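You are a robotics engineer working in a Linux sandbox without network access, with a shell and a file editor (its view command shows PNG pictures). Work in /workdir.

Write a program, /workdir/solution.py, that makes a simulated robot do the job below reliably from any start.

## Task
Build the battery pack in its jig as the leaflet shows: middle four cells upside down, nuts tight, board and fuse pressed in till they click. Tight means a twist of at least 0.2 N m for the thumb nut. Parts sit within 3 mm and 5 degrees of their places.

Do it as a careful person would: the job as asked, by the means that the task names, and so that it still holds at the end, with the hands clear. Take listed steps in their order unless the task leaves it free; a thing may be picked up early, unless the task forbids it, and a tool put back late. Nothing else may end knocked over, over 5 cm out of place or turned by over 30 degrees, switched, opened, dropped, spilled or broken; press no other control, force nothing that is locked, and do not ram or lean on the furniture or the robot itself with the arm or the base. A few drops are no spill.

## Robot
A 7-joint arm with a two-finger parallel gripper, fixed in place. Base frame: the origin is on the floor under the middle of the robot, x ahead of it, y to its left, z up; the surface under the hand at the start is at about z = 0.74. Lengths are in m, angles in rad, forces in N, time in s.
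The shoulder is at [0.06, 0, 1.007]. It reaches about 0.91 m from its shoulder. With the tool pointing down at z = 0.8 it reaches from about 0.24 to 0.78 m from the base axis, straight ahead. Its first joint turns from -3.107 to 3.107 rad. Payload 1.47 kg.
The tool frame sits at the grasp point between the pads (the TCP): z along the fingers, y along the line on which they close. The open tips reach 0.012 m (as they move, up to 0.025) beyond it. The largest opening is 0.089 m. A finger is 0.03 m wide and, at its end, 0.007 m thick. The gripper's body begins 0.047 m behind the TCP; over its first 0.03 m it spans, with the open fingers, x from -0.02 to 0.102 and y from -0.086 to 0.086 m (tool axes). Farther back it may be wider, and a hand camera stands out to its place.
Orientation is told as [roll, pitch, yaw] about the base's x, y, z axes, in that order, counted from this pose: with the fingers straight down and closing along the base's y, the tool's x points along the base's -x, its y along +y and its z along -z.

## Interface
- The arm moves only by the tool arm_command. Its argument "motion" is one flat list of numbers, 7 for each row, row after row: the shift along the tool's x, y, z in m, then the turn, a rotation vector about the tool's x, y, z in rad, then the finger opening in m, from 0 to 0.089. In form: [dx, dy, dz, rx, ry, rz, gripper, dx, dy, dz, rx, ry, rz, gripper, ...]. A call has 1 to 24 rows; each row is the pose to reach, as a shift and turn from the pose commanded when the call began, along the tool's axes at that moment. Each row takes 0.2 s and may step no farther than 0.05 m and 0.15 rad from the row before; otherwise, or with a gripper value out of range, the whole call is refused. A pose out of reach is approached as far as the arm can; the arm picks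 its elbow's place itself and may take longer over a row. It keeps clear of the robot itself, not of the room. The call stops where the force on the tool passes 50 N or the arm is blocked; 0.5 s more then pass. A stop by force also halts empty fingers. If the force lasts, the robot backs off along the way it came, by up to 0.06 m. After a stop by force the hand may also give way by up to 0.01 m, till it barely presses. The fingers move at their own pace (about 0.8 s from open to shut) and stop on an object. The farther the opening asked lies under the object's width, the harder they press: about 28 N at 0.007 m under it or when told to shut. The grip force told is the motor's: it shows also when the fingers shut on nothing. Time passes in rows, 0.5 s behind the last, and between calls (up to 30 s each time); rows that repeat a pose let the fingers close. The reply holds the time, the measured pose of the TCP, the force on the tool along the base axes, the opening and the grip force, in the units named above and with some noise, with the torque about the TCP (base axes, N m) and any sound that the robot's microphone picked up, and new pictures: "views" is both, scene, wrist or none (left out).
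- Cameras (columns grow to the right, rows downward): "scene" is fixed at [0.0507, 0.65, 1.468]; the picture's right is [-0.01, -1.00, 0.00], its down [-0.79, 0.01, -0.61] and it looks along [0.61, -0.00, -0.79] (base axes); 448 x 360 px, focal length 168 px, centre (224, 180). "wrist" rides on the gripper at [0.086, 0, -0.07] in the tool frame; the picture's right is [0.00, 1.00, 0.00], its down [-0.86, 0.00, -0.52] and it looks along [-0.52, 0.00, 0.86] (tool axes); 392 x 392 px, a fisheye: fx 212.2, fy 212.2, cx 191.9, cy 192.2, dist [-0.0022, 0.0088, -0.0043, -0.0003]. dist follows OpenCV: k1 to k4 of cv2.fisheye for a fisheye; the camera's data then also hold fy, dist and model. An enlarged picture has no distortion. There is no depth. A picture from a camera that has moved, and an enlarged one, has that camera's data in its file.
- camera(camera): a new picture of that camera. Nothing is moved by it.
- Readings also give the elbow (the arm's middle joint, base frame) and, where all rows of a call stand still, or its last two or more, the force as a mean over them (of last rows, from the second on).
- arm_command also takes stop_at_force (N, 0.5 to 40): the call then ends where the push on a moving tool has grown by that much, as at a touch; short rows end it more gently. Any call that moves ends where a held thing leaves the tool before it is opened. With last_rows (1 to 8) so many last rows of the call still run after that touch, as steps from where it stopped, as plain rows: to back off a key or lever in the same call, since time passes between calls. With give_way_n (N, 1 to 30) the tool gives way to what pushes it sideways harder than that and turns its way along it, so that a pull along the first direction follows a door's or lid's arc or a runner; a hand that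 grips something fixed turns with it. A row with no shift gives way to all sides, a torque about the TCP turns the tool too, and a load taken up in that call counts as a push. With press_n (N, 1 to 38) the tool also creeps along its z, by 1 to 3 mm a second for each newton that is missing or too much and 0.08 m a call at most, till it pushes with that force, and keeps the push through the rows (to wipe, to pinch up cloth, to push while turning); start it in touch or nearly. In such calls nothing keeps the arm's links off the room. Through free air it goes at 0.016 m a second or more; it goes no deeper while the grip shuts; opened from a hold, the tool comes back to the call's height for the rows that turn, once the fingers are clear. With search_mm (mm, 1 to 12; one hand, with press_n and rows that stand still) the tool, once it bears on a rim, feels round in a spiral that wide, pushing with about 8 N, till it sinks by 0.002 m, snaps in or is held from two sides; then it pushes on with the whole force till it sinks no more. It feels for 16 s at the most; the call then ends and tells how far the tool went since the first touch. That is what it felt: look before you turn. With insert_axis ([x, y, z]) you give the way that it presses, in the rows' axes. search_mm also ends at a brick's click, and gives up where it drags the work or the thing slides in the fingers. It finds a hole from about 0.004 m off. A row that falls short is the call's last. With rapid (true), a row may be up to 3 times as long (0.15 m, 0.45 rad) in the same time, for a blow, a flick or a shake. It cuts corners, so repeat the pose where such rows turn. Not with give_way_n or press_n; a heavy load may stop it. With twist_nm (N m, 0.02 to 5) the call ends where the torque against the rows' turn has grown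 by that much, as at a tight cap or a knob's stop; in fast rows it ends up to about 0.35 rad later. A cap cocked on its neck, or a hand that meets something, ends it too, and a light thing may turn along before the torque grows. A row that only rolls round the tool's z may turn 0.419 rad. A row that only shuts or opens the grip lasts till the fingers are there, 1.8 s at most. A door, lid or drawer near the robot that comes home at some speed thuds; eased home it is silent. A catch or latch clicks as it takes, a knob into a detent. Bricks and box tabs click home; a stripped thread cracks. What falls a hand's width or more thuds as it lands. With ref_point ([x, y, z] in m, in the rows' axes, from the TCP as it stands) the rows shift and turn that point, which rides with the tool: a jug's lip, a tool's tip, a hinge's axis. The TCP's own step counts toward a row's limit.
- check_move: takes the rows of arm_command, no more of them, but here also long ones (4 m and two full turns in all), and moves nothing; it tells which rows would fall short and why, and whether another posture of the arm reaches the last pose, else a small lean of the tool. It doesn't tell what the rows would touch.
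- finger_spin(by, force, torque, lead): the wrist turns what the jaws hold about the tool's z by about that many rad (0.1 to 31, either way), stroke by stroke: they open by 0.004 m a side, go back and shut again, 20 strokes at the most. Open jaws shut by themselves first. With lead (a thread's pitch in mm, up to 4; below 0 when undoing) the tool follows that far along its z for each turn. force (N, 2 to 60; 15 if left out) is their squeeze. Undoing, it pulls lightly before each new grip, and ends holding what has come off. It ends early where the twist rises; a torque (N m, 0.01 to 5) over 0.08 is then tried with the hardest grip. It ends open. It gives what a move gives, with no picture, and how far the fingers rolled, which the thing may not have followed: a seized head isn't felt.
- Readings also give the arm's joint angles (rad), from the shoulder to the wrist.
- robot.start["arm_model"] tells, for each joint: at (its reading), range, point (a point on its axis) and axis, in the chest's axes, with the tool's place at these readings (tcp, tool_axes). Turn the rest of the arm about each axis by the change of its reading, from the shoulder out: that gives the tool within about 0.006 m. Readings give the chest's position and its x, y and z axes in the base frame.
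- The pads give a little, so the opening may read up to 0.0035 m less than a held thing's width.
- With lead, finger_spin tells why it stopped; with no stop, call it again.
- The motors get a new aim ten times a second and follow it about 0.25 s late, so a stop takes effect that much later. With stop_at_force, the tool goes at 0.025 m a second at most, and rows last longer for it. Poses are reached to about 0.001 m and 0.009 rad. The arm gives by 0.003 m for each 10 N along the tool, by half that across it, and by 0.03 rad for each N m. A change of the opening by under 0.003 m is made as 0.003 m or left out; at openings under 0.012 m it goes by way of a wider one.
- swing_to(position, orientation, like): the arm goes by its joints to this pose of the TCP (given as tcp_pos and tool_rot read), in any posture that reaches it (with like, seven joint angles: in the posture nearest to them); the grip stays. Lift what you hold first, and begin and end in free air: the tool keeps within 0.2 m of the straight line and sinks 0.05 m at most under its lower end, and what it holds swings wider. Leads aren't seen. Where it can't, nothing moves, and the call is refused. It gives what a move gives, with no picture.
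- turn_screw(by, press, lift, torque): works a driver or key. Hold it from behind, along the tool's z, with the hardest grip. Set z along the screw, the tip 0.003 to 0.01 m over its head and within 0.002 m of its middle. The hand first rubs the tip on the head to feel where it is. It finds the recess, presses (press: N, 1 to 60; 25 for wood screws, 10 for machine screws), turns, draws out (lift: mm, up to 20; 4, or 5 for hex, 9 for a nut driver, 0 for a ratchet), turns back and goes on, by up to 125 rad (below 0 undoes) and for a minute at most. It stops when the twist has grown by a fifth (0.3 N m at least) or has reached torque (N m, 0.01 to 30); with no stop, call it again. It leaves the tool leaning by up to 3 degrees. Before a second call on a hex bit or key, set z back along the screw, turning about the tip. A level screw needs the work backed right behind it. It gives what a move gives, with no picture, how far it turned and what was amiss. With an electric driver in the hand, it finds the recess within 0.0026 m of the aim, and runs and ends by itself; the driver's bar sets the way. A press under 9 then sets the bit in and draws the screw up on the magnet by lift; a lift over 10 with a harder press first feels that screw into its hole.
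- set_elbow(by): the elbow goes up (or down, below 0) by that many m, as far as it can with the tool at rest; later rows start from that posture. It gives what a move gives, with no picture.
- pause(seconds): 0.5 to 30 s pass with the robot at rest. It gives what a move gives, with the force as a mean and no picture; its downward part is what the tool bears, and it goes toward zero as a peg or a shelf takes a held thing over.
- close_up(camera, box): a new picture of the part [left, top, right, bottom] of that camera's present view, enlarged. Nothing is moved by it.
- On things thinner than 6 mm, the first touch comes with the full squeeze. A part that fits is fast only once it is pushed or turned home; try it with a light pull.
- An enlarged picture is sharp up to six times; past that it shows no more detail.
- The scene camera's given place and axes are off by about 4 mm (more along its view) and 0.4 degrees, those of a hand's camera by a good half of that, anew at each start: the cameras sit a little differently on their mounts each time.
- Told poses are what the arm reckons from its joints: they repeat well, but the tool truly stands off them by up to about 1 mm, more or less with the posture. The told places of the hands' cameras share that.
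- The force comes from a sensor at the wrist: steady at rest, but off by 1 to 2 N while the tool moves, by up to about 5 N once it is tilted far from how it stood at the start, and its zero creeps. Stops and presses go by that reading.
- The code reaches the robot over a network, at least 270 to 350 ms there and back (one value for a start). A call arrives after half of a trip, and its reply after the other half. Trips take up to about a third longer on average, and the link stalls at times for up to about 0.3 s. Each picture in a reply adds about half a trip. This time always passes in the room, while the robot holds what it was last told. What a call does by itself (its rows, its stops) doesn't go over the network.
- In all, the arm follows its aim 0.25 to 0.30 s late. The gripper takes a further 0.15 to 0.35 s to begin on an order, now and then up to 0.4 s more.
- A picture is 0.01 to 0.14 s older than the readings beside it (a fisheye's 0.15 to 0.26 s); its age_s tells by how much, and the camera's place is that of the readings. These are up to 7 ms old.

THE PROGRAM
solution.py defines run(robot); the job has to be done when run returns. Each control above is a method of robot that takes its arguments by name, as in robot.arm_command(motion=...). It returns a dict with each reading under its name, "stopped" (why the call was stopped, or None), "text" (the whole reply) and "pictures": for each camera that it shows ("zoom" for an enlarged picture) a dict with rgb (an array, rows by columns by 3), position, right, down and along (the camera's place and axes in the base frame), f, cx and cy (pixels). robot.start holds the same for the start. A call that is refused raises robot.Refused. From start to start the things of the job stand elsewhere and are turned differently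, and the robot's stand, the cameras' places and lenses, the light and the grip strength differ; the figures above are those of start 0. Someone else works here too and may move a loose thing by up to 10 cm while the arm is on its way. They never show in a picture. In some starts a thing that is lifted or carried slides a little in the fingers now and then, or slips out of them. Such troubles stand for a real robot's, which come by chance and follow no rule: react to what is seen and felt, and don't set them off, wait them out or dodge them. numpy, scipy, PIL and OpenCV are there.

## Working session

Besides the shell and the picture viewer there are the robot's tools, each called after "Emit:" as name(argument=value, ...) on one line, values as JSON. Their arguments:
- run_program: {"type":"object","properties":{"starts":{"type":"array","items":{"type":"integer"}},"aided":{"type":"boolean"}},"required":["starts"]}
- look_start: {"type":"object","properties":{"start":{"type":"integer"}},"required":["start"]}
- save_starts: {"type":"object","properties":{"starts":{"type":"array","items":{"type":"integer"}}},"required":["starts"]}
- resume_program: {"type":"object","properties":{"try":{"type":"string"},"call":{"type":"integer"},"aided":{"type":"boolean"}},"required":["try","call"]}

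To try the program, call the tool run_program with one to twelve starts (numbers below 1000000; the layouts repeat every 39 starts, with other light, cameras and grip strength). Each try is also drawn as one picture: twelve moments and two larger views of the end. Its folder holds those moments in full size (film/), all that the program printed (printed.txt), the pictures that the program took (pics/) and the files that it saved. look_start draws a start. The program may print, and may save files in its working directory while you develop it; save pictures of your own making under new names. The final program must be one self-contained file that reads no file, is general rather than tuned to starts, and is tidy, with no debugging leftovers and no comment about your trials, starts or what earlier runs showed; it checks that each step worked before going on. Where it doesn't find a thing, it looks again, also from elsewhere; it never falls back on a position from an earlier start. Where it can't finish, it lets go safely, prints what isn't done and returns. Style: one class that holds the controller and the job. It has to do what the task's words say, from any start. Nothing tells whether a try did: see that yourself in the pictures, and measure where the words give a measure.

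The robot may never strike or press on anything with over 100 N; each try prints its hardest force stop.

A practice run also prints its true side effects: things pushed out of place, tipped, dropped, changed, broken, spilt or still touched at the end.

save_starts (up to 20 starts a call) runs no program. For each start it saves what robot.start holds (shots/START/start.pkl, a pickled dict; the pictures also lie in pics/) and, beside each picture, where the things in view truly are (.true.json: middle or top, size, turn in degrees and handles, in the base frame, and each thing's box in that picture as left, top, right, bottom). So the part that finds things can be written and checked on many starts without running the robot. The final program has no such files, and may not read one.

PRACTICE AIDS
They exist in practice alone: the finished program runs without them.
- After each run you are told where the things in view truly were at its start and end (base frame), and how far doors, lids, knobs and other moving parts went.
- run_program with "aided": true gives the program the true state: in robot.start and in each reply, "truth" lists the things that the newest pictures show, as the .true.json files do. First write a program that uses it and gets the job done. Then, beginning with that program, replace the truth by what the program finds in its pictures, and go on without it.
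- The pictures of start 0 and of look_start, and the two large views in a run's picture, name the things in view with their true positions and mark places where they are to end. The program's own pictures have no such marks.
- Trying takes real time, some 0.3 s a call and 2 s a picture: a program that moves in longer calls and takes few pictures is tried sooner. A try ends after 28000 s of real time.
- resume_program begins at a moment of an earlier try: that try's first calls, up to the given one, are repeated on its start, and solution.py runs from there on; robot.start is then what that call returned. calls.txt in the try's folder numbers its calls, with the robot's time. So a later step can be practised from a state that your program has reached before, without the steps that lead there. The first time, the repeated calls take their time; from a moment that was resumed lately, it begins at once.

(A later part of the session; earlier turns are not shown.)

View /workdir/pics/a.png

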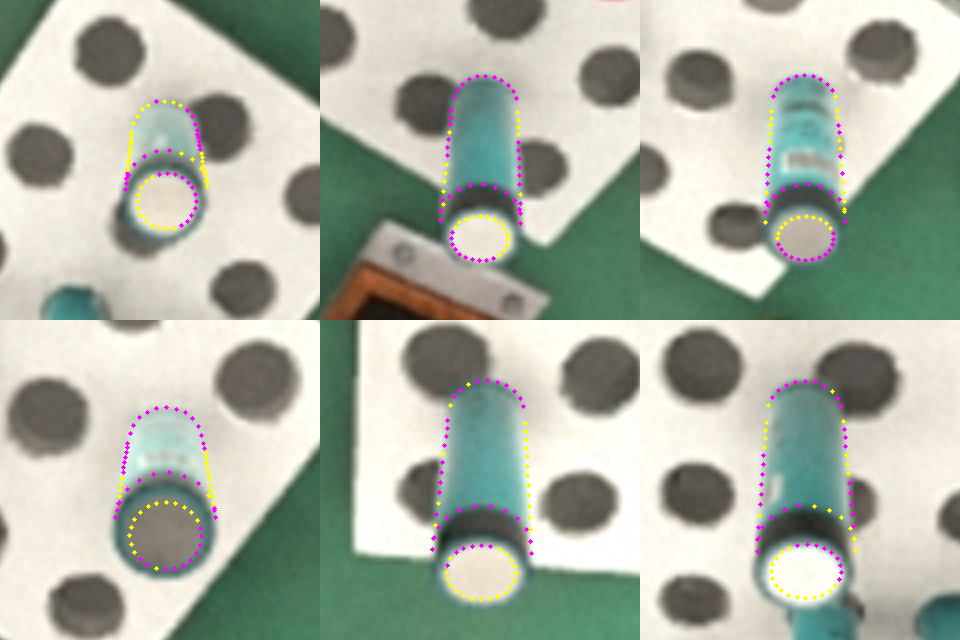

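```bash
cd /workdir; wc -l src/*.py; cat src/1_geom.py src/2_parts.py
```

```text
   242 src/1_geom.py
   305 src/2_parts.py
   375 src/3_vision.py
   284 src/4_arm.py
   353 src/5_see.py
   633 src/6_job.py
   132 src/9_dev.py
  2324 total
"""Builds the battery pack in its jig, in the order of the leaflet.

The parts are found by colour in the wrist camera's pictures and then measured by fitting their
edges. Poses are 4 x 4 matrices in the base frame. A part's frame has z up as the part sits in the
pack, x towards the pack's red end and its origin in the middle of its foot.
"""
import re
from contextlib import contextmanager, suppress
from functools import lru_cache
from itertools import chain, product
from types import SimpleNamespace

import cv2
import numpy as np
from numpy.linalg import inv, norm
from scipy.ndimage import gaussian_filter, map_coordinates
from scipy.spatial.transform import Rotation

MM = 0.001
TABLE = 0.74
OPEN = 0.089
FINGERS_DOWN = np.diag([-1.0, 1.0, -1.0])
STRAIGHT_ELBOW = 0.4
MAST = np.array([-0.11, 0.19])


# ---------------------------------------------------------------- geometry

def twist(v):
    """The pose that shifts by v[:3] and turns by the rotation vector v[3:]."""
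    T = np.eye(4)
    T[:3, :3] = cv2.Rodrigues(np.array(v[3:], float))[0]
    T[:3, 3] = v[:3]
    return T


def untwist(T):
    return np.r_[T[:3, 3], Rotation.from_matrix(T[:3, :3]).as_rotvec()]


def pose(x=0.0, y=0.0, z=0.0, yaw=0.0):
    return twist([x, y, z, 0, 0, yaw])


def pitch(degrees):
    return twist([0, 0, 0, 0, np.radians(degrees), 0])


def raised(T, by):
    return pose(z=by) @ T


def apply(T, points):
    return np.asarray(points) @ T[:3, :3].T + T[:3, 3]


def wrap(angle):
    return (angle + np.pi) % (2 * np.pi) - np.pi


def yaw_of(T):
    """The way that a frame's x points, told by its y, which stays level when it is tilted."""
    return np.arctan2(-T[0, 1], T[1, 1])


def upright(T):
    return abs(T[2, 2]) > 0.9


def angle_between(A, B):
    return np.arccos(np.clip(((A[:3, :3] * B[:3, :3]).sum() - 1) / 2, -1, 1))


def apart(A, B):
    return norm(A[:2, 3] - B[:2, 3])


def tool_pose(x, y, z, heading, tilt=0.0):
    """Fingers down and the camera towards heading; a tilt (degrees) lifts the camera's side."""
    return pose(x, y, z, heading + np.pi) @ pitch(180 + tilt)


def heading_of(tool):
    return wrap(yaw_of(tool) + np.pi)


def turns(count):
    return np.arange(count) * 2 * np.pi / count


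def grid(xs, ys, zs):
    return np.array(list(product(xs, ys, zs)), float) * MM


def box(x0, x1, y0, y1, z0, z1, rounding=0.0):
    """A solid, given in mm: its middle, half sizes and the radius of its upright edges, in m."""
    low, high = np.array([x0, y0, z0]) * MM, np.array([x1, y1, z1]) * MM
    return (low + high) / 2, (high - low) / 2, rounding * MM


def distance_to(solid, points):
    middle, half, rounding = solid
    q = np.abs(points - middle) - half
    x, y, z = q[:, 0] + rounding, q[:, 1] + rounding, q[:, 2]
    side = np.hypot(np.maximum(x, 0), np.maximum(y, 0)) + np.minimum(np.maximum(x, y), 0) - rounding
    return np.hypot(np.maximum(side, 0), np.maximum(z, 0)) + np.minimum(np.maximum(side, z), 0)


def away_from(thing, points):
    """The least distance of these points from a thing."""
    return min(distance_to(solid, apply(inv(thing.pose), points)).min() for solid in thing.part.solids)


def hides(solid, eye, points):
    """Which of the points the solid hides from the eye."""
    middle, half, rounding = solid
    half = half - np.array([rounding, rounding, 0]) * 0.15
    way = points - eye + 1e-12
    a, b = (middle - half - eye) / way, (middle + half - eye) / way
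    enter, leave = np.minimum(a, b).max(-1), np.maximum(a, b).min(-1)
    return (enter < leave) & (enter > 0) & (enter < 1 - MM / norm(way, axis=-1))


def skin(solid, spacing):
    """Points spread over a solid's faces."""
    middle, half, _ = solid
    axes = [np.linspace(-h, h, int(np.ceil(2 * h / spacing)) + 1) for h in half]
    points = np.stack(np.meshgrid(*axes), -1).reshape(-1, 3)
    return points[(np.abs(points) > half - 1e-9).any(1)] + middle


# ---------------------------------------------------------------- the hand

def tip_of(gap):
    """How far the fingertips, which swing on links, reach beyond the TCP at this opening."""
    return np.sqrt(0.055 ** 2 - (gap / 2 - 0.009) ** 2) - 0.030


def hand_solids(gap):
    """The fingers (first four), their links and the gripper's body, in the tool frame."""
    h, t = gap / 2 / MM, tip_of(gap) / MM
    solids = []
    for width, thick, z0, z1 in ((15, 7, t - 18, t), (16, 11, t - 40, t - 18),
                                 (18, 24, t - 58, t - 40), (20, 42, -77, t - 58)):
        solids += [box(-width, width, h, h + thick, z0, z1), box(-width, width, -h - thick, -h, z0, z1)]
    return solids + [box(-22, 22, -50, 50, -77, -42), box(-38, 38, -55, 55, -170, -52)]


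@lru_cache(maxsize=None)
def hand_skin(gap):
    """Points on the fingers, and points on the rest of the hand, its camera and the wrist."""
    solids = hand_solids(gap)
    rest = [skin(s, 0.011) for s in solids[4:-1]]
    rest += [skin(s, 0.016) for s in (solids[-1], box(55, 104, -28, 28, -120, -55))]
    rest += [skin(box(-45, 45, -45, 45, -210, -170), 0.03), skin(box(-62, 62, -70, 70, -300, -210), 0.04)]
    return np.vstack([skin(s, 0.004) for s in solids[:4]]), np.vstack(rest)


def top_grasps(width, height, alongs=(0,), headings=(0, np.pi), leans=((0, 0),), frame=np.eye(4), deep=10):
    """Grasps from above, with the fingers' lowest point at this height in a frame of the part (mm).

    A grasp is the tool's pose in the part's frame and the width between the pads. A lean is a tilt
    and a roll, in degrees. The pads' lowest mm, by deep, are centred on the place along the frame's x.
    """
    grasps, tip = [], tip_of(width * MM) / MM
    for (tilt, roll), along, heading in product(leans, alongs, headings):
        tool = tool_pose(0, 0, 0, heading, tilt) @ twist([0, 0, 0, np.radians(roll), 0, 0])
        pad = apply(tool, grid(range(-15, 16), [0], tip - np.arange(20)))
        middle = pad[pad[:, 2] < pad[:, 2].min() + deep * MM].mean(0)
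        lowest = apply(tool, grid((-15, 15), (-width / 2, width / 2), [tip]))[:, 2].min()
        shift = np.array([along, 0, height]) * MM - [*middle[:2], lowest]
        grasps.append(SimpleNamespace(tool=frame @ pose(*shift) @ tool, width=width * MM))
    return grasps


def slant_grasp(width, tilt, height, depth, frame=np.eye(4)):
    """A grasp by one corner of the fingers, which allows a quarter turn between lying and standing.

    With the part LYING, the tool has this tilt, and the corner is its lowest point: at this height
    on the part's z axis and by depth below it (mm).
    """
    tool = tool_pose(0, 0, 0, np.pi if tilt > 0 else 0, tilt)
    corner = apply(tool, [-np.sign(tilt) * 0.015, 0, tip_of(width * MM)])
    shift = np.array([height, 0, -depth]) * MM - corner
    return SimpleNamespace(tool=frame @ inv(LYING) @ pose(*shift) @ tool, width=width * MM)


def fingertips_at(point, heading, tilt=0):
    """The tool's pose at which the shut fingers' lowest edge is at this point."""
    tool = tool_pose(0, 0, 0, heading, tilt)
    return pose(*point - apply(tool, [-np.sign(tilt) * 0.015, 0, tip_of(0)])) @ tool


LYING = pitch(90)


# ---------------------------------------------------------------- the arm

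def arm_of(start):
    """The arm's joints and its tool, in the base frame, at the readings of the arm's model."""
    model, chest, tool = start["arm_model"], pose(*start["chest position"]), np.eye(4)
    chest[:3, :3] = Rotation.from_matrix(np.transpose(start["chest axes"])).as_matrix()
    tool[:3, :3], tool[:3, 3] = Rotation.from_matrix(np.transpose(model["tool_axes"])).as_matrix(), model["tcp"]
    return SimpleNamespace(at=np.array(model["at"]), range=np.array(model["range"]), tool=chest @ tool,
                           points=apply(chest, model["point"]), axes=model["axis"] @ chest[:3, :3].T)


def forward(arm, joints):
    """The tool's pose at these joint angles, and a point and the direction of each joint's axis."""
    T, points, axes = np.eye(4), [], []
    for point, axis, angle in zip(arm.points, arm.axes, joints - arm.at):
        points.append(apply(T, point))
        axes.append(T[:3, :3] @ axis)
        step = twist([0, 0, 0, *axis * angle])
        step[:3, 3] = point - step[:3, :3] @ point
        T = T @ step
    return T @ arm.tool, np.array(points), np.array(axes)


def posture(arm, tool):
    """Joint angles for a pose: elbow up, well within their ranges and clear of the robot's mast; else None."""
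    wrist = apply(tool, [0, 0, -0.25]) - arm.points[1]
    if norm(wrist) > 0.74 or norm(wrist[:2]) < 0.2:
        return None
    azimuth = np.arctan2(wrist[1], wrist[0])
    joints = np.array([azimuth, 0.1, 0, 1.9, 0, 1.1, wrap(azimuth - heading_of(tool))])
    for round_ in range(40):
        reached, points, axes = forward(arm, joints)
        error = np.r_[tool[:3, 3] - reached[:3, 3], 0.3 * untwist(tool @ inv(reached))[3:]]
        J = np.r_[np.cross(axes, reached[:3, 3] - points).T, 0.3 * axes.T]
        solve = J.T @ inv(J @ J.T + 1e-4 * np.eye(6))
        ease = -joints * [0, 0, 0.5, 0, 0.1, 0, 0] * (round_ < 25)
        step = solve @ (error - J @ ease) + ease
        joints += step * min(1, 0.4 / (np.abs(step).max() + 1e-9))
        joints[6] = wrap(joints[6])
        if np.abs(step).max() < 0.003:
            break
    within = (joints > arm.range[:, 0] + 0.15).all() and (joints < arm.range[:, 1] - 0.15).all()
    elbow_up = abs(joints[2]) < 0.6 and joints[3] > STRAIGHT_ELBOW + 0.25
    links = np.vstack([np.linspace(points[3], points[5], 8), np.linspace(points[6], tool[:3, 3], 5)])
    clear = norm(links[:, :2] - MAST, axis=1).min() > 0.11
    return joints if norm(error) < MM and within and elbow_up and clear else None

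# ---------------------------------------------------------------- the parts
#
# A part has marks (points, with the colours that they show) to find it by, and edges to measure it
# by. An edge point is a row: place, tangent, outward direction and the colour step that is expected
# from outside to inside (ANY where it isn't known). All sizes here are in mm.

MAT, GREY, DARK, RED, ORANGE, YELLOW, BLUE, TEAL, OTHER = (1 << k for k in range(9))
ANY = np.zeros(3)
BRIGHTER = np.ones(3) / 3
REDDER = np.array([1.0, -0.6, -0.4])
BLUER = np.array([0.0, -1.0, 1.0])
PALER = np.array([0.0, 0.4, 0.6])

POCKETS = [(x, y) for x in np.arange(-62.5, 63, 25) for y in (12.5, -12.5)]
STUDS = (-96, 96)
TRAY_HOLES = grid((-63, -21, 21, 63), (-42, 0, 42), [4])


def but(colours):
    return 511 & ~colours


def circle(radius, z, count=8):
    return np.c_[radius * np.cos(turns(count)), radius * np.sin(turns(count)), np.full(count, z)] * MM


def border(hx, hy, z, nx, ny):
    return np.vstack([grid(np.linspace(-hx, hx, nx), (-hy, hy), [z]),
                      grid((-hx, hx), np.linspace(-hy, hy, ny + 2)[1:-1], [z])])


def edge_rows(points, tangent, outward, step):
    return np.hstack([np.broadcast_to(v, points.shape) for v in (points * MM, tangent, outward, step)])


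def line(a, b, outward, step, count):
    a, b = np.array(a, float), np.array(b, float)
    points = a + np.outer(np.arange(1, count + 1) / (count + 1), b - a)
    return edge_rows(points, (b - a) / norm(b - a), outward, step)


def ring(x, y, z, radius, step, count=16):
    out = circle(1 / MM, 0, count)
    return edge_rows(out * radius + [x, y, z], np.cross([0, 0, 1], out), out, step)


def rect(x0, x1, y0, y1, z, step, nx, ny):
    return np.vstack([line((x0, y0, z), (x1, y0, z), (0, -1, 0), step, nx),
                      line((x0, y1, z), (x1, y1, z), (0, 1, 0), step, nx),
                      line((x0, y0, z), (x0, y1, z), (-1, 0, 0), step, ny),
                      line((x1, y0, z), (x1, y1, z), (1, 0, 0), step, ny)])


def outline(low, high, eye, step, counts):
    """The edges of a block that stand against the background; counts for those along x, y and z."""
    ends, rows = np.array([low, high], float), [np.zeros((0, 12))]
    for k in np.nonzero(counts)[0]:
        i, j = (k + 1) % 3, (k + 2) % 3
        for si, sj in ((0, 0), (0, 1), (1, 0), (1, 1)):
            a, b, out = ends[0].copy(), ends[1].copy(), np.zeros(3)
            a[i] = b[i] = ends[si, i]
            a[j] = b[j] = ends[sj, j]
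            out[i], out[j] = 2 * si - 1, 2 * sj - 1
            if ((eye - a)[i] * out[i] > 0) != ((eye - a)[j] * out[j] > 0):
                rows.append(line(a, b, out, step, counts[k]))
    return np.vstack(rows)


def flanks(x, y, z0, z1, radius, eye, step, count):
    """The two lines along which an upright cylinder stands against the background."""
    way = eye[:2] - [x, y]
    if norm(way) < 1.5 * radius:
        return np.zeros((0, 12))
    angles = np.arctan2(way[1], way[0]) + np.array([-1, 1]) * np.arccos(radius / norm(way))
    outs = np.c_[np.cos(angles), np.sin(angles), [0, 0]]
    return np.vstack([line(o * radius + [x, y, z0], o * radius + [x, y, z1], o, step, count) for o in outs])


def facing(rows, eye):
    return rows[((eye * MM - rows[:, :3]) * rows[:, 6:9]).sum(1) > 0]


def jig_edges(eye):
    rows = [rect(104, 111, -26, 26, 25.8, REDDER, 2, 14)]
    rows += [ring(x, y, 25.8, 12.1, -BRIGHTER, 12) for x, y in POCKETS]
    for k, x in zip((-1, 1), STUDS):
        rows += [flanks(x, 0, 68, 90, 2.9, eye, ANY, 6), ring(x, 0, 62.8, 5.9, ANY, 12),
                 line((-105, 28 * k, 25.8), (105, 28 * k, 25.8), (0, k, 0), ANY, 20)]
    return rows


def cell_end(z, plus):
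    if plus:
        return [ring(0, 0, z, 9.55, REDDER, 24), ring(0, 0, z, 4.3, PALER, 12)]
    return [ring(0, 0, z, 7.2, BRIGHTER, 24)]


def cell_edges(eye):
    band = facing(ring(0, 0, 9.65, 10.45, PALER, 20), eye)
    band[:, 6:9] = 0, 0, -1
    rows = [flanks(0, 0, 2, 68, 10.45, eye, ANY, 14), band]
    for z, plus, seen in ((69.6, True, eye[2] > 80), (0.4, False, eye[2] < -10)):
        rows += cell_end(z, plus) if seen else [facing(ring(0, 0, z, 10.3, ANY, 24), eye)]
    return rows


def upper_edges(eye):
    return [outline((-112, -28, 0), (112, 28, 14), eye, ANY, (24, 8, 0)),
            rect(104, 111, -26, 26, 14, REDDER, 2, 12),
            rect(-75, 23.8, -25, 25, 14, ANY, 10, 8), rect(26.2, 75, -25, 25, 14, ANY, 5, 8),
            *[ring(x, 0, 14, 3.55, ANY, 10) for x in STUDS]]


def strip_edges(eye, half):
    rows = [rect(-half, half, -23.9, 23.9, 1.4, REDDER, int(half / 2), 12)]
    if abs(eye[1]) > 0.1 * eye[2]:
        y = np.sign(eye[1])
        rows += [line((-5.5, y, 20), (5.5, y, 20), (0, 0, 1), -BRIGHTER, 8),
                 line((8 * y, y, 4), (8 * y, y, 17), (y, 0, 0), -BRIGHTER, 6),
                 line((-8 * y, y, 4), (-8 * y, y, 17), (-y, 0, 0), -BRIGHTER, 6)]
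    return rows


def lid_edges(eye):
    return [outline((-112, -28, 0), (112, 28, 5), eye, ANY, (24, 8, 0)),
            rect(105, 111, -26, 26, 5, np.array([0, -1, 0]), 2, 12),
            *[rect(x - 9.6, x + 9.6, -2.6, 2.6, 5, ANY, 6, 2) for x in (-25, 50)],
            *[ring(x, 0, 5, 3.55, ANY, 10) for x in STUDS]]


def nut_edges(eye):
    slope = eye[2] / norm(eye)
    rows = [ring(0, 0, 15 * (slope > 0), 3.35, ANY, 14)] if abs(slope) > 0.15 else []
    if slope > 0.6:
        return rows + [ring(0, 0, 15, 12.1, ANY, 28)]
    hub = facing(ring(0, 0, 0, 7.5, ANY, 20), eye)
    if slope < -0.6:
        return rows + [hub, ring(0, 0, 4, 12.1, ANY, 28)]
    hub = hub[~hides(box(-12, 12, -12, 12, 4, 15), eye * MM, hub[:, :3])]
    return rows + [hub, flanks(0, 0, 4, 15, 12.9, eye, ANY, 5),
                   *[facing(ring(0, 0, z, 12.3, ANY, 28), eye) for z in (4.1, 14.9)]]


def board_edges(eye):
    rows = [outline((-52, -22, 4), (52, 22, 5.6), eye, BLUER, (22, 10, 0))]
    rows += [line((-23, 13.1 * k, 18.8), (1, 13.1 * k, 18.8), (0, k, 0), BRIGHTER, 6) for k in (-1, 1)]
    rows += [rect(x - 8, x + 8, y - 0.8, y + 0.8, 10.8, np.array([1, 0, -0.3]), 4, 1)
             for x in (-37.5, 37.5) for y in (-3.5, 3.5)]
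    return rows


def fuse_edges(eye):
    body = outline((-1.95, -9.15, 6.7), (1.95, 9.15, 14), eye, REDDER, (0, 10 * (eye[2] > 6), 4))
    head = outline((-2.7, -9.4, 16.7), (2.7, 9.4, 19.08), eye, REDDER, (0, 6, 0))
    rows = [body[body[:, 8] <= 0], head[head[:, 8] > 0]]
    for y in (-4.6, 4.6):
        blade = outline((-0.3, y - 2.65, 0), (0.3, y + 2.65, 6.5), eye, ANY, (0, 5, 3))
        blade = blade[blade[:, 8] <= 0]
        rows.append(blade[~hides(box(-2.1, 2.1, -9.3, 9.3, 6.5, 19), eye * MM, blade[:, :3])])
    return rows


def socket_edges(eye):
    near = np.sign(eye[0])
    rows = [outline((-5, -12, -2.7), (5, 12, 6.5), eye, ANY, (0, 0, 6))]
    for k in (-1, 1):
        rows += [line((5 * k, -7.5, 6.5), (5 * k, 7.5, 6.5), (k, 0, 0), BRIGHTER * k * near, 8),
                 line((1.8 * k, -7.5, 6.5), (1.8 * k, 7.5, 6.5), (k, 0, 0), -BRIGHTER, 6),
                 line((-5, 8.8 * k, 6.5), (5, 8.8 * k, 6.5), (0, k, 0), -BRIGHTER, 4)]
    return rows


def leaflet_edges(eye):
    return [line((-215, 0, 2), (215, 0, 2), (0, -1, 0), BRIGHTER, 30),
            *[line((215 * k, 0, 2), (215 * k, 70, 133), (k, 0, 0), BRIGHTER, 10) for k in (-1, 1)]]


def part(name, edges, solids, marks, symmetry=1, rest=np.eye(4), grasps=(), rough=(), sure=0.74):
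    """A kind of thing, resting in one way.

    symmetry is the number of equal turns about its z (0 where it is round), and rest its pose over
    the surface. Its grasps serve to put it into the pack, the rough ones only to move it about.
    It counts as seen where its marks agree with a picture by a share of sure.
    """
    points = np.vstack([skin(solid, 0.011) for solid in solids])
    return SimpleNamespace(name=name, edges=edges, solids=solids, marks=marks, symmetry=symmetry, rest=rest,
                           grasps=list(grasps), rough=list(rough), sure=sure, skin=points,
                           corners=np.array(list(product(*zip(points.min(0), points.max(0))))))


def strip(name, half):
    return part(name, lambda eye: strip_edges(eye, half),
                [box(-half, half, -24, 24, 0, 1.5), box(-8, 8, -1, 1, 0, 20)],
                [(border(half - 4, 20, 1.5, int(half / 5), 3), ORANGE),
                 (grid((-half - 4, half + 4), (-16, -8, 0, 8, 16), [1.5]), but(ORANGE)),
                 (grid(np.linspace(6 - half, half - 6, 6), (-28, 28), [1.5]), but(ORANGE))], 2,
                grasps=top_grasps(2, 7, leans=TILTS),
                rough=top_grasps(2, 5, leans=FAR) + top_grasps(16, 4, leans=TILTS + FAR, frame=CROSSWISE)
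                + top_grasps(16, 4, leans=product((0, 15, -15, 30), (8, -8, 15, -15)), frame=CROSSWISE))


def cell(name, marks, **more):
    return part(name, cell_edges, [box(-10.5, 10.5, -10.5, 10.5, 0, 70, 10.5)], marks, 0, **more)


def tipped_nut(rest, grasps):
    """A nut that doesn't stand on its hub. Its grasps serve to turn it over by a quarter."""
    return part(NUT.name, nut_edges, NUT.solids, NUT.marks, 0, rest, grasps,
                top_grasps(26, 2, leans=TILTS + FAR, frame=inv(rest)))


TILTS = [(tilt, 0) for tilt in (0, 10, -10, 20, -20, 30)]
FAR = [(38, 0), (46, 0), (54, 0)]
ROLLS = [(tilt, roll) for roll in (4, -4, 8, -8) for tilt in (0, 12, -12, 24)]
CROSSWISE = pose(yaw=np.pi / 2)
UPSIDE_DOWN = pose(z=0.07, yaw=np.pi) @ pitch(180)
CELL_LYING = pose(z=0.0105) @ LYING @ pose(z=-0.035)
FUSE_LYING = pose(z=0.0022) @ pitch(87.5) @ pose(z=-0.012)
ON_EDGE = pose(z=0.013) @ pitch(-90) @ pose(z=-0.0095)
ON_HEAD = pose(z=0.015, yaw=np.pi) @ pitch(180)
BAND = grid([-9], (-5.5, -2, 2, 5.5), (3, 6.5))
PLUS_END = [slant_grasp(21, tilt, 61, 7) for tilt in (60, 50, 65)]
MINUS_END = [slant_grasp(21, tilt, 61, 7, UPSIDE_DOWN) for tilt in (60, 50, 65)]

LEAFLET = part("leaflet", leaflet_edges,
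               [box(-218, 218, 0.53 * z - 1, 160, z, z + np.clip(z, 7.5, 30))
                for z in (0, 7.5, 15, *range(30, 270, 30))],
               [(grid(np.linspace(-190, 190, 9), [4], [8]), GREY),
                (np.vstack([grid((-207, 207), [0.53 * z], [z]) for z in (15, 35, 55, 75)]), GREY),
                (grid(np.linspace(-200, 200, 11), [-14], [0]), MAT),
                (np.vstack([grid((-230, 230), [0.53 * z - 4], [z]) for z in (5, 20, 35)]), MAT)])
JIG = part("jig", jig_edges,
           [box(-140, 140, -40, 40, -8, 5), box(-120, 120, -37, 37, 0, 12), box(-112, 112, -28, 28, 0, 26),
            *[box(x - 6, x + 6, -6, 6, 0, 63, 6) for x in STUDS],
            *[box(x - 3, x + 3, -3, 3, 0, 93, 3) for x in STUDS]],
           [(grid([107.5], (-20, -14, 14, 20), [26]), RED),
            (grid((-104, -84, 84), (-20, -14, 14, 20), [26]), DARK),
            (grid((-132, 132), (-14, -7, 7, 14), [0]), GREY | YELLOW),
            (grid((-90, -45, 0, 45, 90), (-56, 56), [5]), but(DARK))], rest=pose(z=0.008), sure=0.6)
TRAY = part("tray", lambda eye: [outline((-87, -66, 0), (87, 66, 21), eye, BRIGHTER, (20, 16, 0))],
            [box(-87, 87, -66, 66, 0, 21)],
            [(border(82, 61, 21, 7, 4), GREY | TEAL | RED), (grid((-42, 0, 42), (-21, 21), [21]), but(MAT)),
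             (grid((-98, 98), (-40, -20, 0, 20, 40), [10]), but(GREY)),
             (grid((-60, -30, 0, 30, 60), (-77, 77), [10]), but(GREY))], 2, sure=0.7)
REST = part("lid rest", lambda eye: [outline((-90, -20, -18), (150, 20, 0), eye, BRIGHTER, (24, 6, 0))],
            [box(-90, 150, -20, 20, -18, 0), box(115, 150, -20, 20, 0, 8)],
            [(grid(np.linspace(-84, 144, 12), (-14, 0, 14), [0]), GREY),
             (grid(np.linspace(-80, 140, 8), (-26, 26), [-5]), but(GREY)),
             (grid((-98, 158), (-10, 0, 10), [-5]), but(GREY))], rest=pose(z=0.018))
CELL = cell("cell", [(circle(6.5, 70), RED), (circle(13.5, 70), but(RED)), (grid([0], [0], (20, 35, 50)), but(MAT))],
            grasps=top_grasps(21, 59, headings=[0]) + top_grasps(21, 56, headings=[0], leans=TILTS[1::2]),
            rough=top_grasps(21, 52, headings=[0], leans=FAR), sure=0.9)
LYING_CELL = cell("lying cell", [(grid([-9], (-5, 0, 5), (63, 59, 13)), TEAL), (BAND, DARK),
                                 (grid([-10], [0], np.linspace(20, 52, 5)), TEAL | DARK | GREY),
                                 (np.vstack([grid([0], (-15, 15), (6, 20, 35, 50, 64)), grid([0], (-4, 4), (-9, 79))]),
                                  but(TEAL))],
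                  rest=CELL_LYING, grasps=PLUS_END + MINUS_END,
                  rough=top_grasps(21, 3, (0, 20, -20), leans=TILTS + ROLLS + FAR, frame=inv(CELL_LYING))
                  + top_grasps(70, 3, (0, 7, -7, 12, -12), leans=TILTS + FAR, frame=inv(CELL_LYING) @ CROSSWISE))
UPPER = part("upper cell holder", upper_edges,
             [box(-112, 112, -28, 28, 0, 9.2), *[box(-112, 112, y, y + 3, 0, 14) for y in (-28, 25)],
              *[box(*ends, -28, 28, 0, 14) for ends in ((-112, -75), (23.8, 26.2), (75, 112))]],
             [(grid([107.5], (-20, -10, 0, 10, 20), [14]), RED),
              (grid((-106, -85, 85), (-21, -12, 12, 21), [14]), GREY),
              (grid((-50, -25, 0, 50), [0], [9]), GREY), (border(121, 37, 7, 8, 2), but(GREY))],
             grasps=top_grasps(56, 2, (0, 20, -20, 40, -40), leans=TILTS[:3] + ROLLS),
             rough=top_grasps(56, 2, (60, -60, 85, -85), leans=TILTS + ROLLS))
LID = part("clamp lid", lid_edges, [box(-112, 112, -28, 28, 0, 5)],
           [(grid([108], (-20, -10, 0, 10, 20), [5]), RED | ORANGE),
            (grid(np.linspace(-106, 96, 8), (-21, 21), [5]), YELLOW), (border(119, 35, 3, 8, 2), but(YELLOW))],
           grasps=top_grasps(56, -3, (0, 20, -20, 40, -40)) + top_grasps(56, 0.8, (0, 20, -20))
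           + top_grasps(56, -6, (0, 30, -30), leans=TILTS[1:3] + ROLLS),
           rough=top_grasps(56, 0.8, (50, -50, 80, -80), leans=TILTS + ROLLS))
BOARD = part("circuit board", board_edges,
             [box(-52, 52, -22, 22, 0, 5.6), box(-23, 1, -13.1, 13.1, 0, 18.8), box(11, 21, -12, 12, 0, 14.8)],
             [(np.vstack([grid((-47, -36, 36, 47), (-17, 17), [5.6]), grid((-48, 48), (-10, 10), [5.6])]), BLUE),
              (grid((-19, -11, -3), (-9, 0, 9), [17]), GREY), (grid([16], (-8, -3, 3, 8), [14.8]), DARK),
              (border(57, 27, 4, 6, 2), but(BLUE))],
             grasps=top_grasps(26.2, 8, [-11], leans=TILTS),
             rough=top_grasps(26.2, 7.5, [-11], leans=FAR + ROLLS)
             + [grasp for along, heading in ((-10, 0), (10, np.pi))
                for grasp in top_grasps(44, 7.5, [along], [heading], FAR[1:], pose(-0.001) @ CROSSWISE)])
LONG_STRIP, SHORT_STRIP = strip("long copper strip", 48.2), strip("short copper strip", 23.2)
NUT = part("thumb nut", nut_edges, [box(-13, 13, -13, 13, 0, 15, 13)],
           [(np.vstack([circle(8.5, 15, 10), circle(4, 15)]), YELLOW), (circle(17, 15, 12), but(YELLOW))], 0,
           grasps=top_grasps(26, 4, headings=[0]), rough=top_grasps(26, 2, headings=[0], leans=TILTS[1:] + FAR),
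           sure=0.85)
NUT_ON_EDGE = tipped_nut(ON_EDGE, [slant_grasp(26, 66, 0.5, -1.5, LYING), slant_grasp(26, 62, 2.5, -1.5, LYING)])
NUT_ON_HEAD = tipped_nut(ON_HEAD, [slant_grasp(26, 66, 0, -1, ON_HEAD @ LYING)])
FUSE = part("fuse", fuse_edges, [box(-2.8, 2.8, -9.6, 9.6, 6.5, 19), box(-0.4, 0.4, -7.3, 7.3, 0, 6.5)],
            [(grid([-2], (-6.5, 0, 6.5), (9, 12.5, 16.5)), ORANGE), (grid([0], (-4.6, 4.6), (1.8, 3.6)), GREY),
             (grid([0], (-14, 14), (9, 12.5, 16)), but(ORANGE | RED)),
             (grid([0], (-5, 5), (1.5, 24)), but(ORANGE | RED))],
            2, FUSE_LYING, [slant_grasp(19, tilt, 15.3, 1.6) for tilt in (62, 57)],
            top_grasps(19, 0.8, (1, 9, -7), leans=TILTS[:1], frame=inv(FUSE_LYING))
            + top_grasps(19, 0.8, [1], leans=TILTS[1:] + FAR, frame=inv(FUSE_LYING), deep=4), sure=0.9)
PACK = part("finished pack", None, [box(-112, 112, -28, 28, 0, 98)], [])
SOCKET = part("fuse socket", socket_edges, [box(-5, 5, -12, 12, -2.7, 6.5)], [])
FUSE_BODY = np.array([2.4, 9.3, 6.2]) * MM
TUMBLED = part("tumbled fuse", lambda eye: [np.zeros((0, 12))], [box(-8, 8, -8, 8, -6, 6, 8)],
               [(circle(2.5, 0, 6), ORANGE), (circle(18, 0, 16), but(ORANGE | RED))], 1, pose(z=0.009), sure=0.95)

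# Things are sought in this order: what may hide or carry another comes first.
SOUGHT = [LEAFLET, JIG, TRAY, CELL, UPPER, LID, REST, BOARD, LYING_CELL, LONG_STRIP, SHORT_STRIP, NUT, FUSE, TUMBLED]
```

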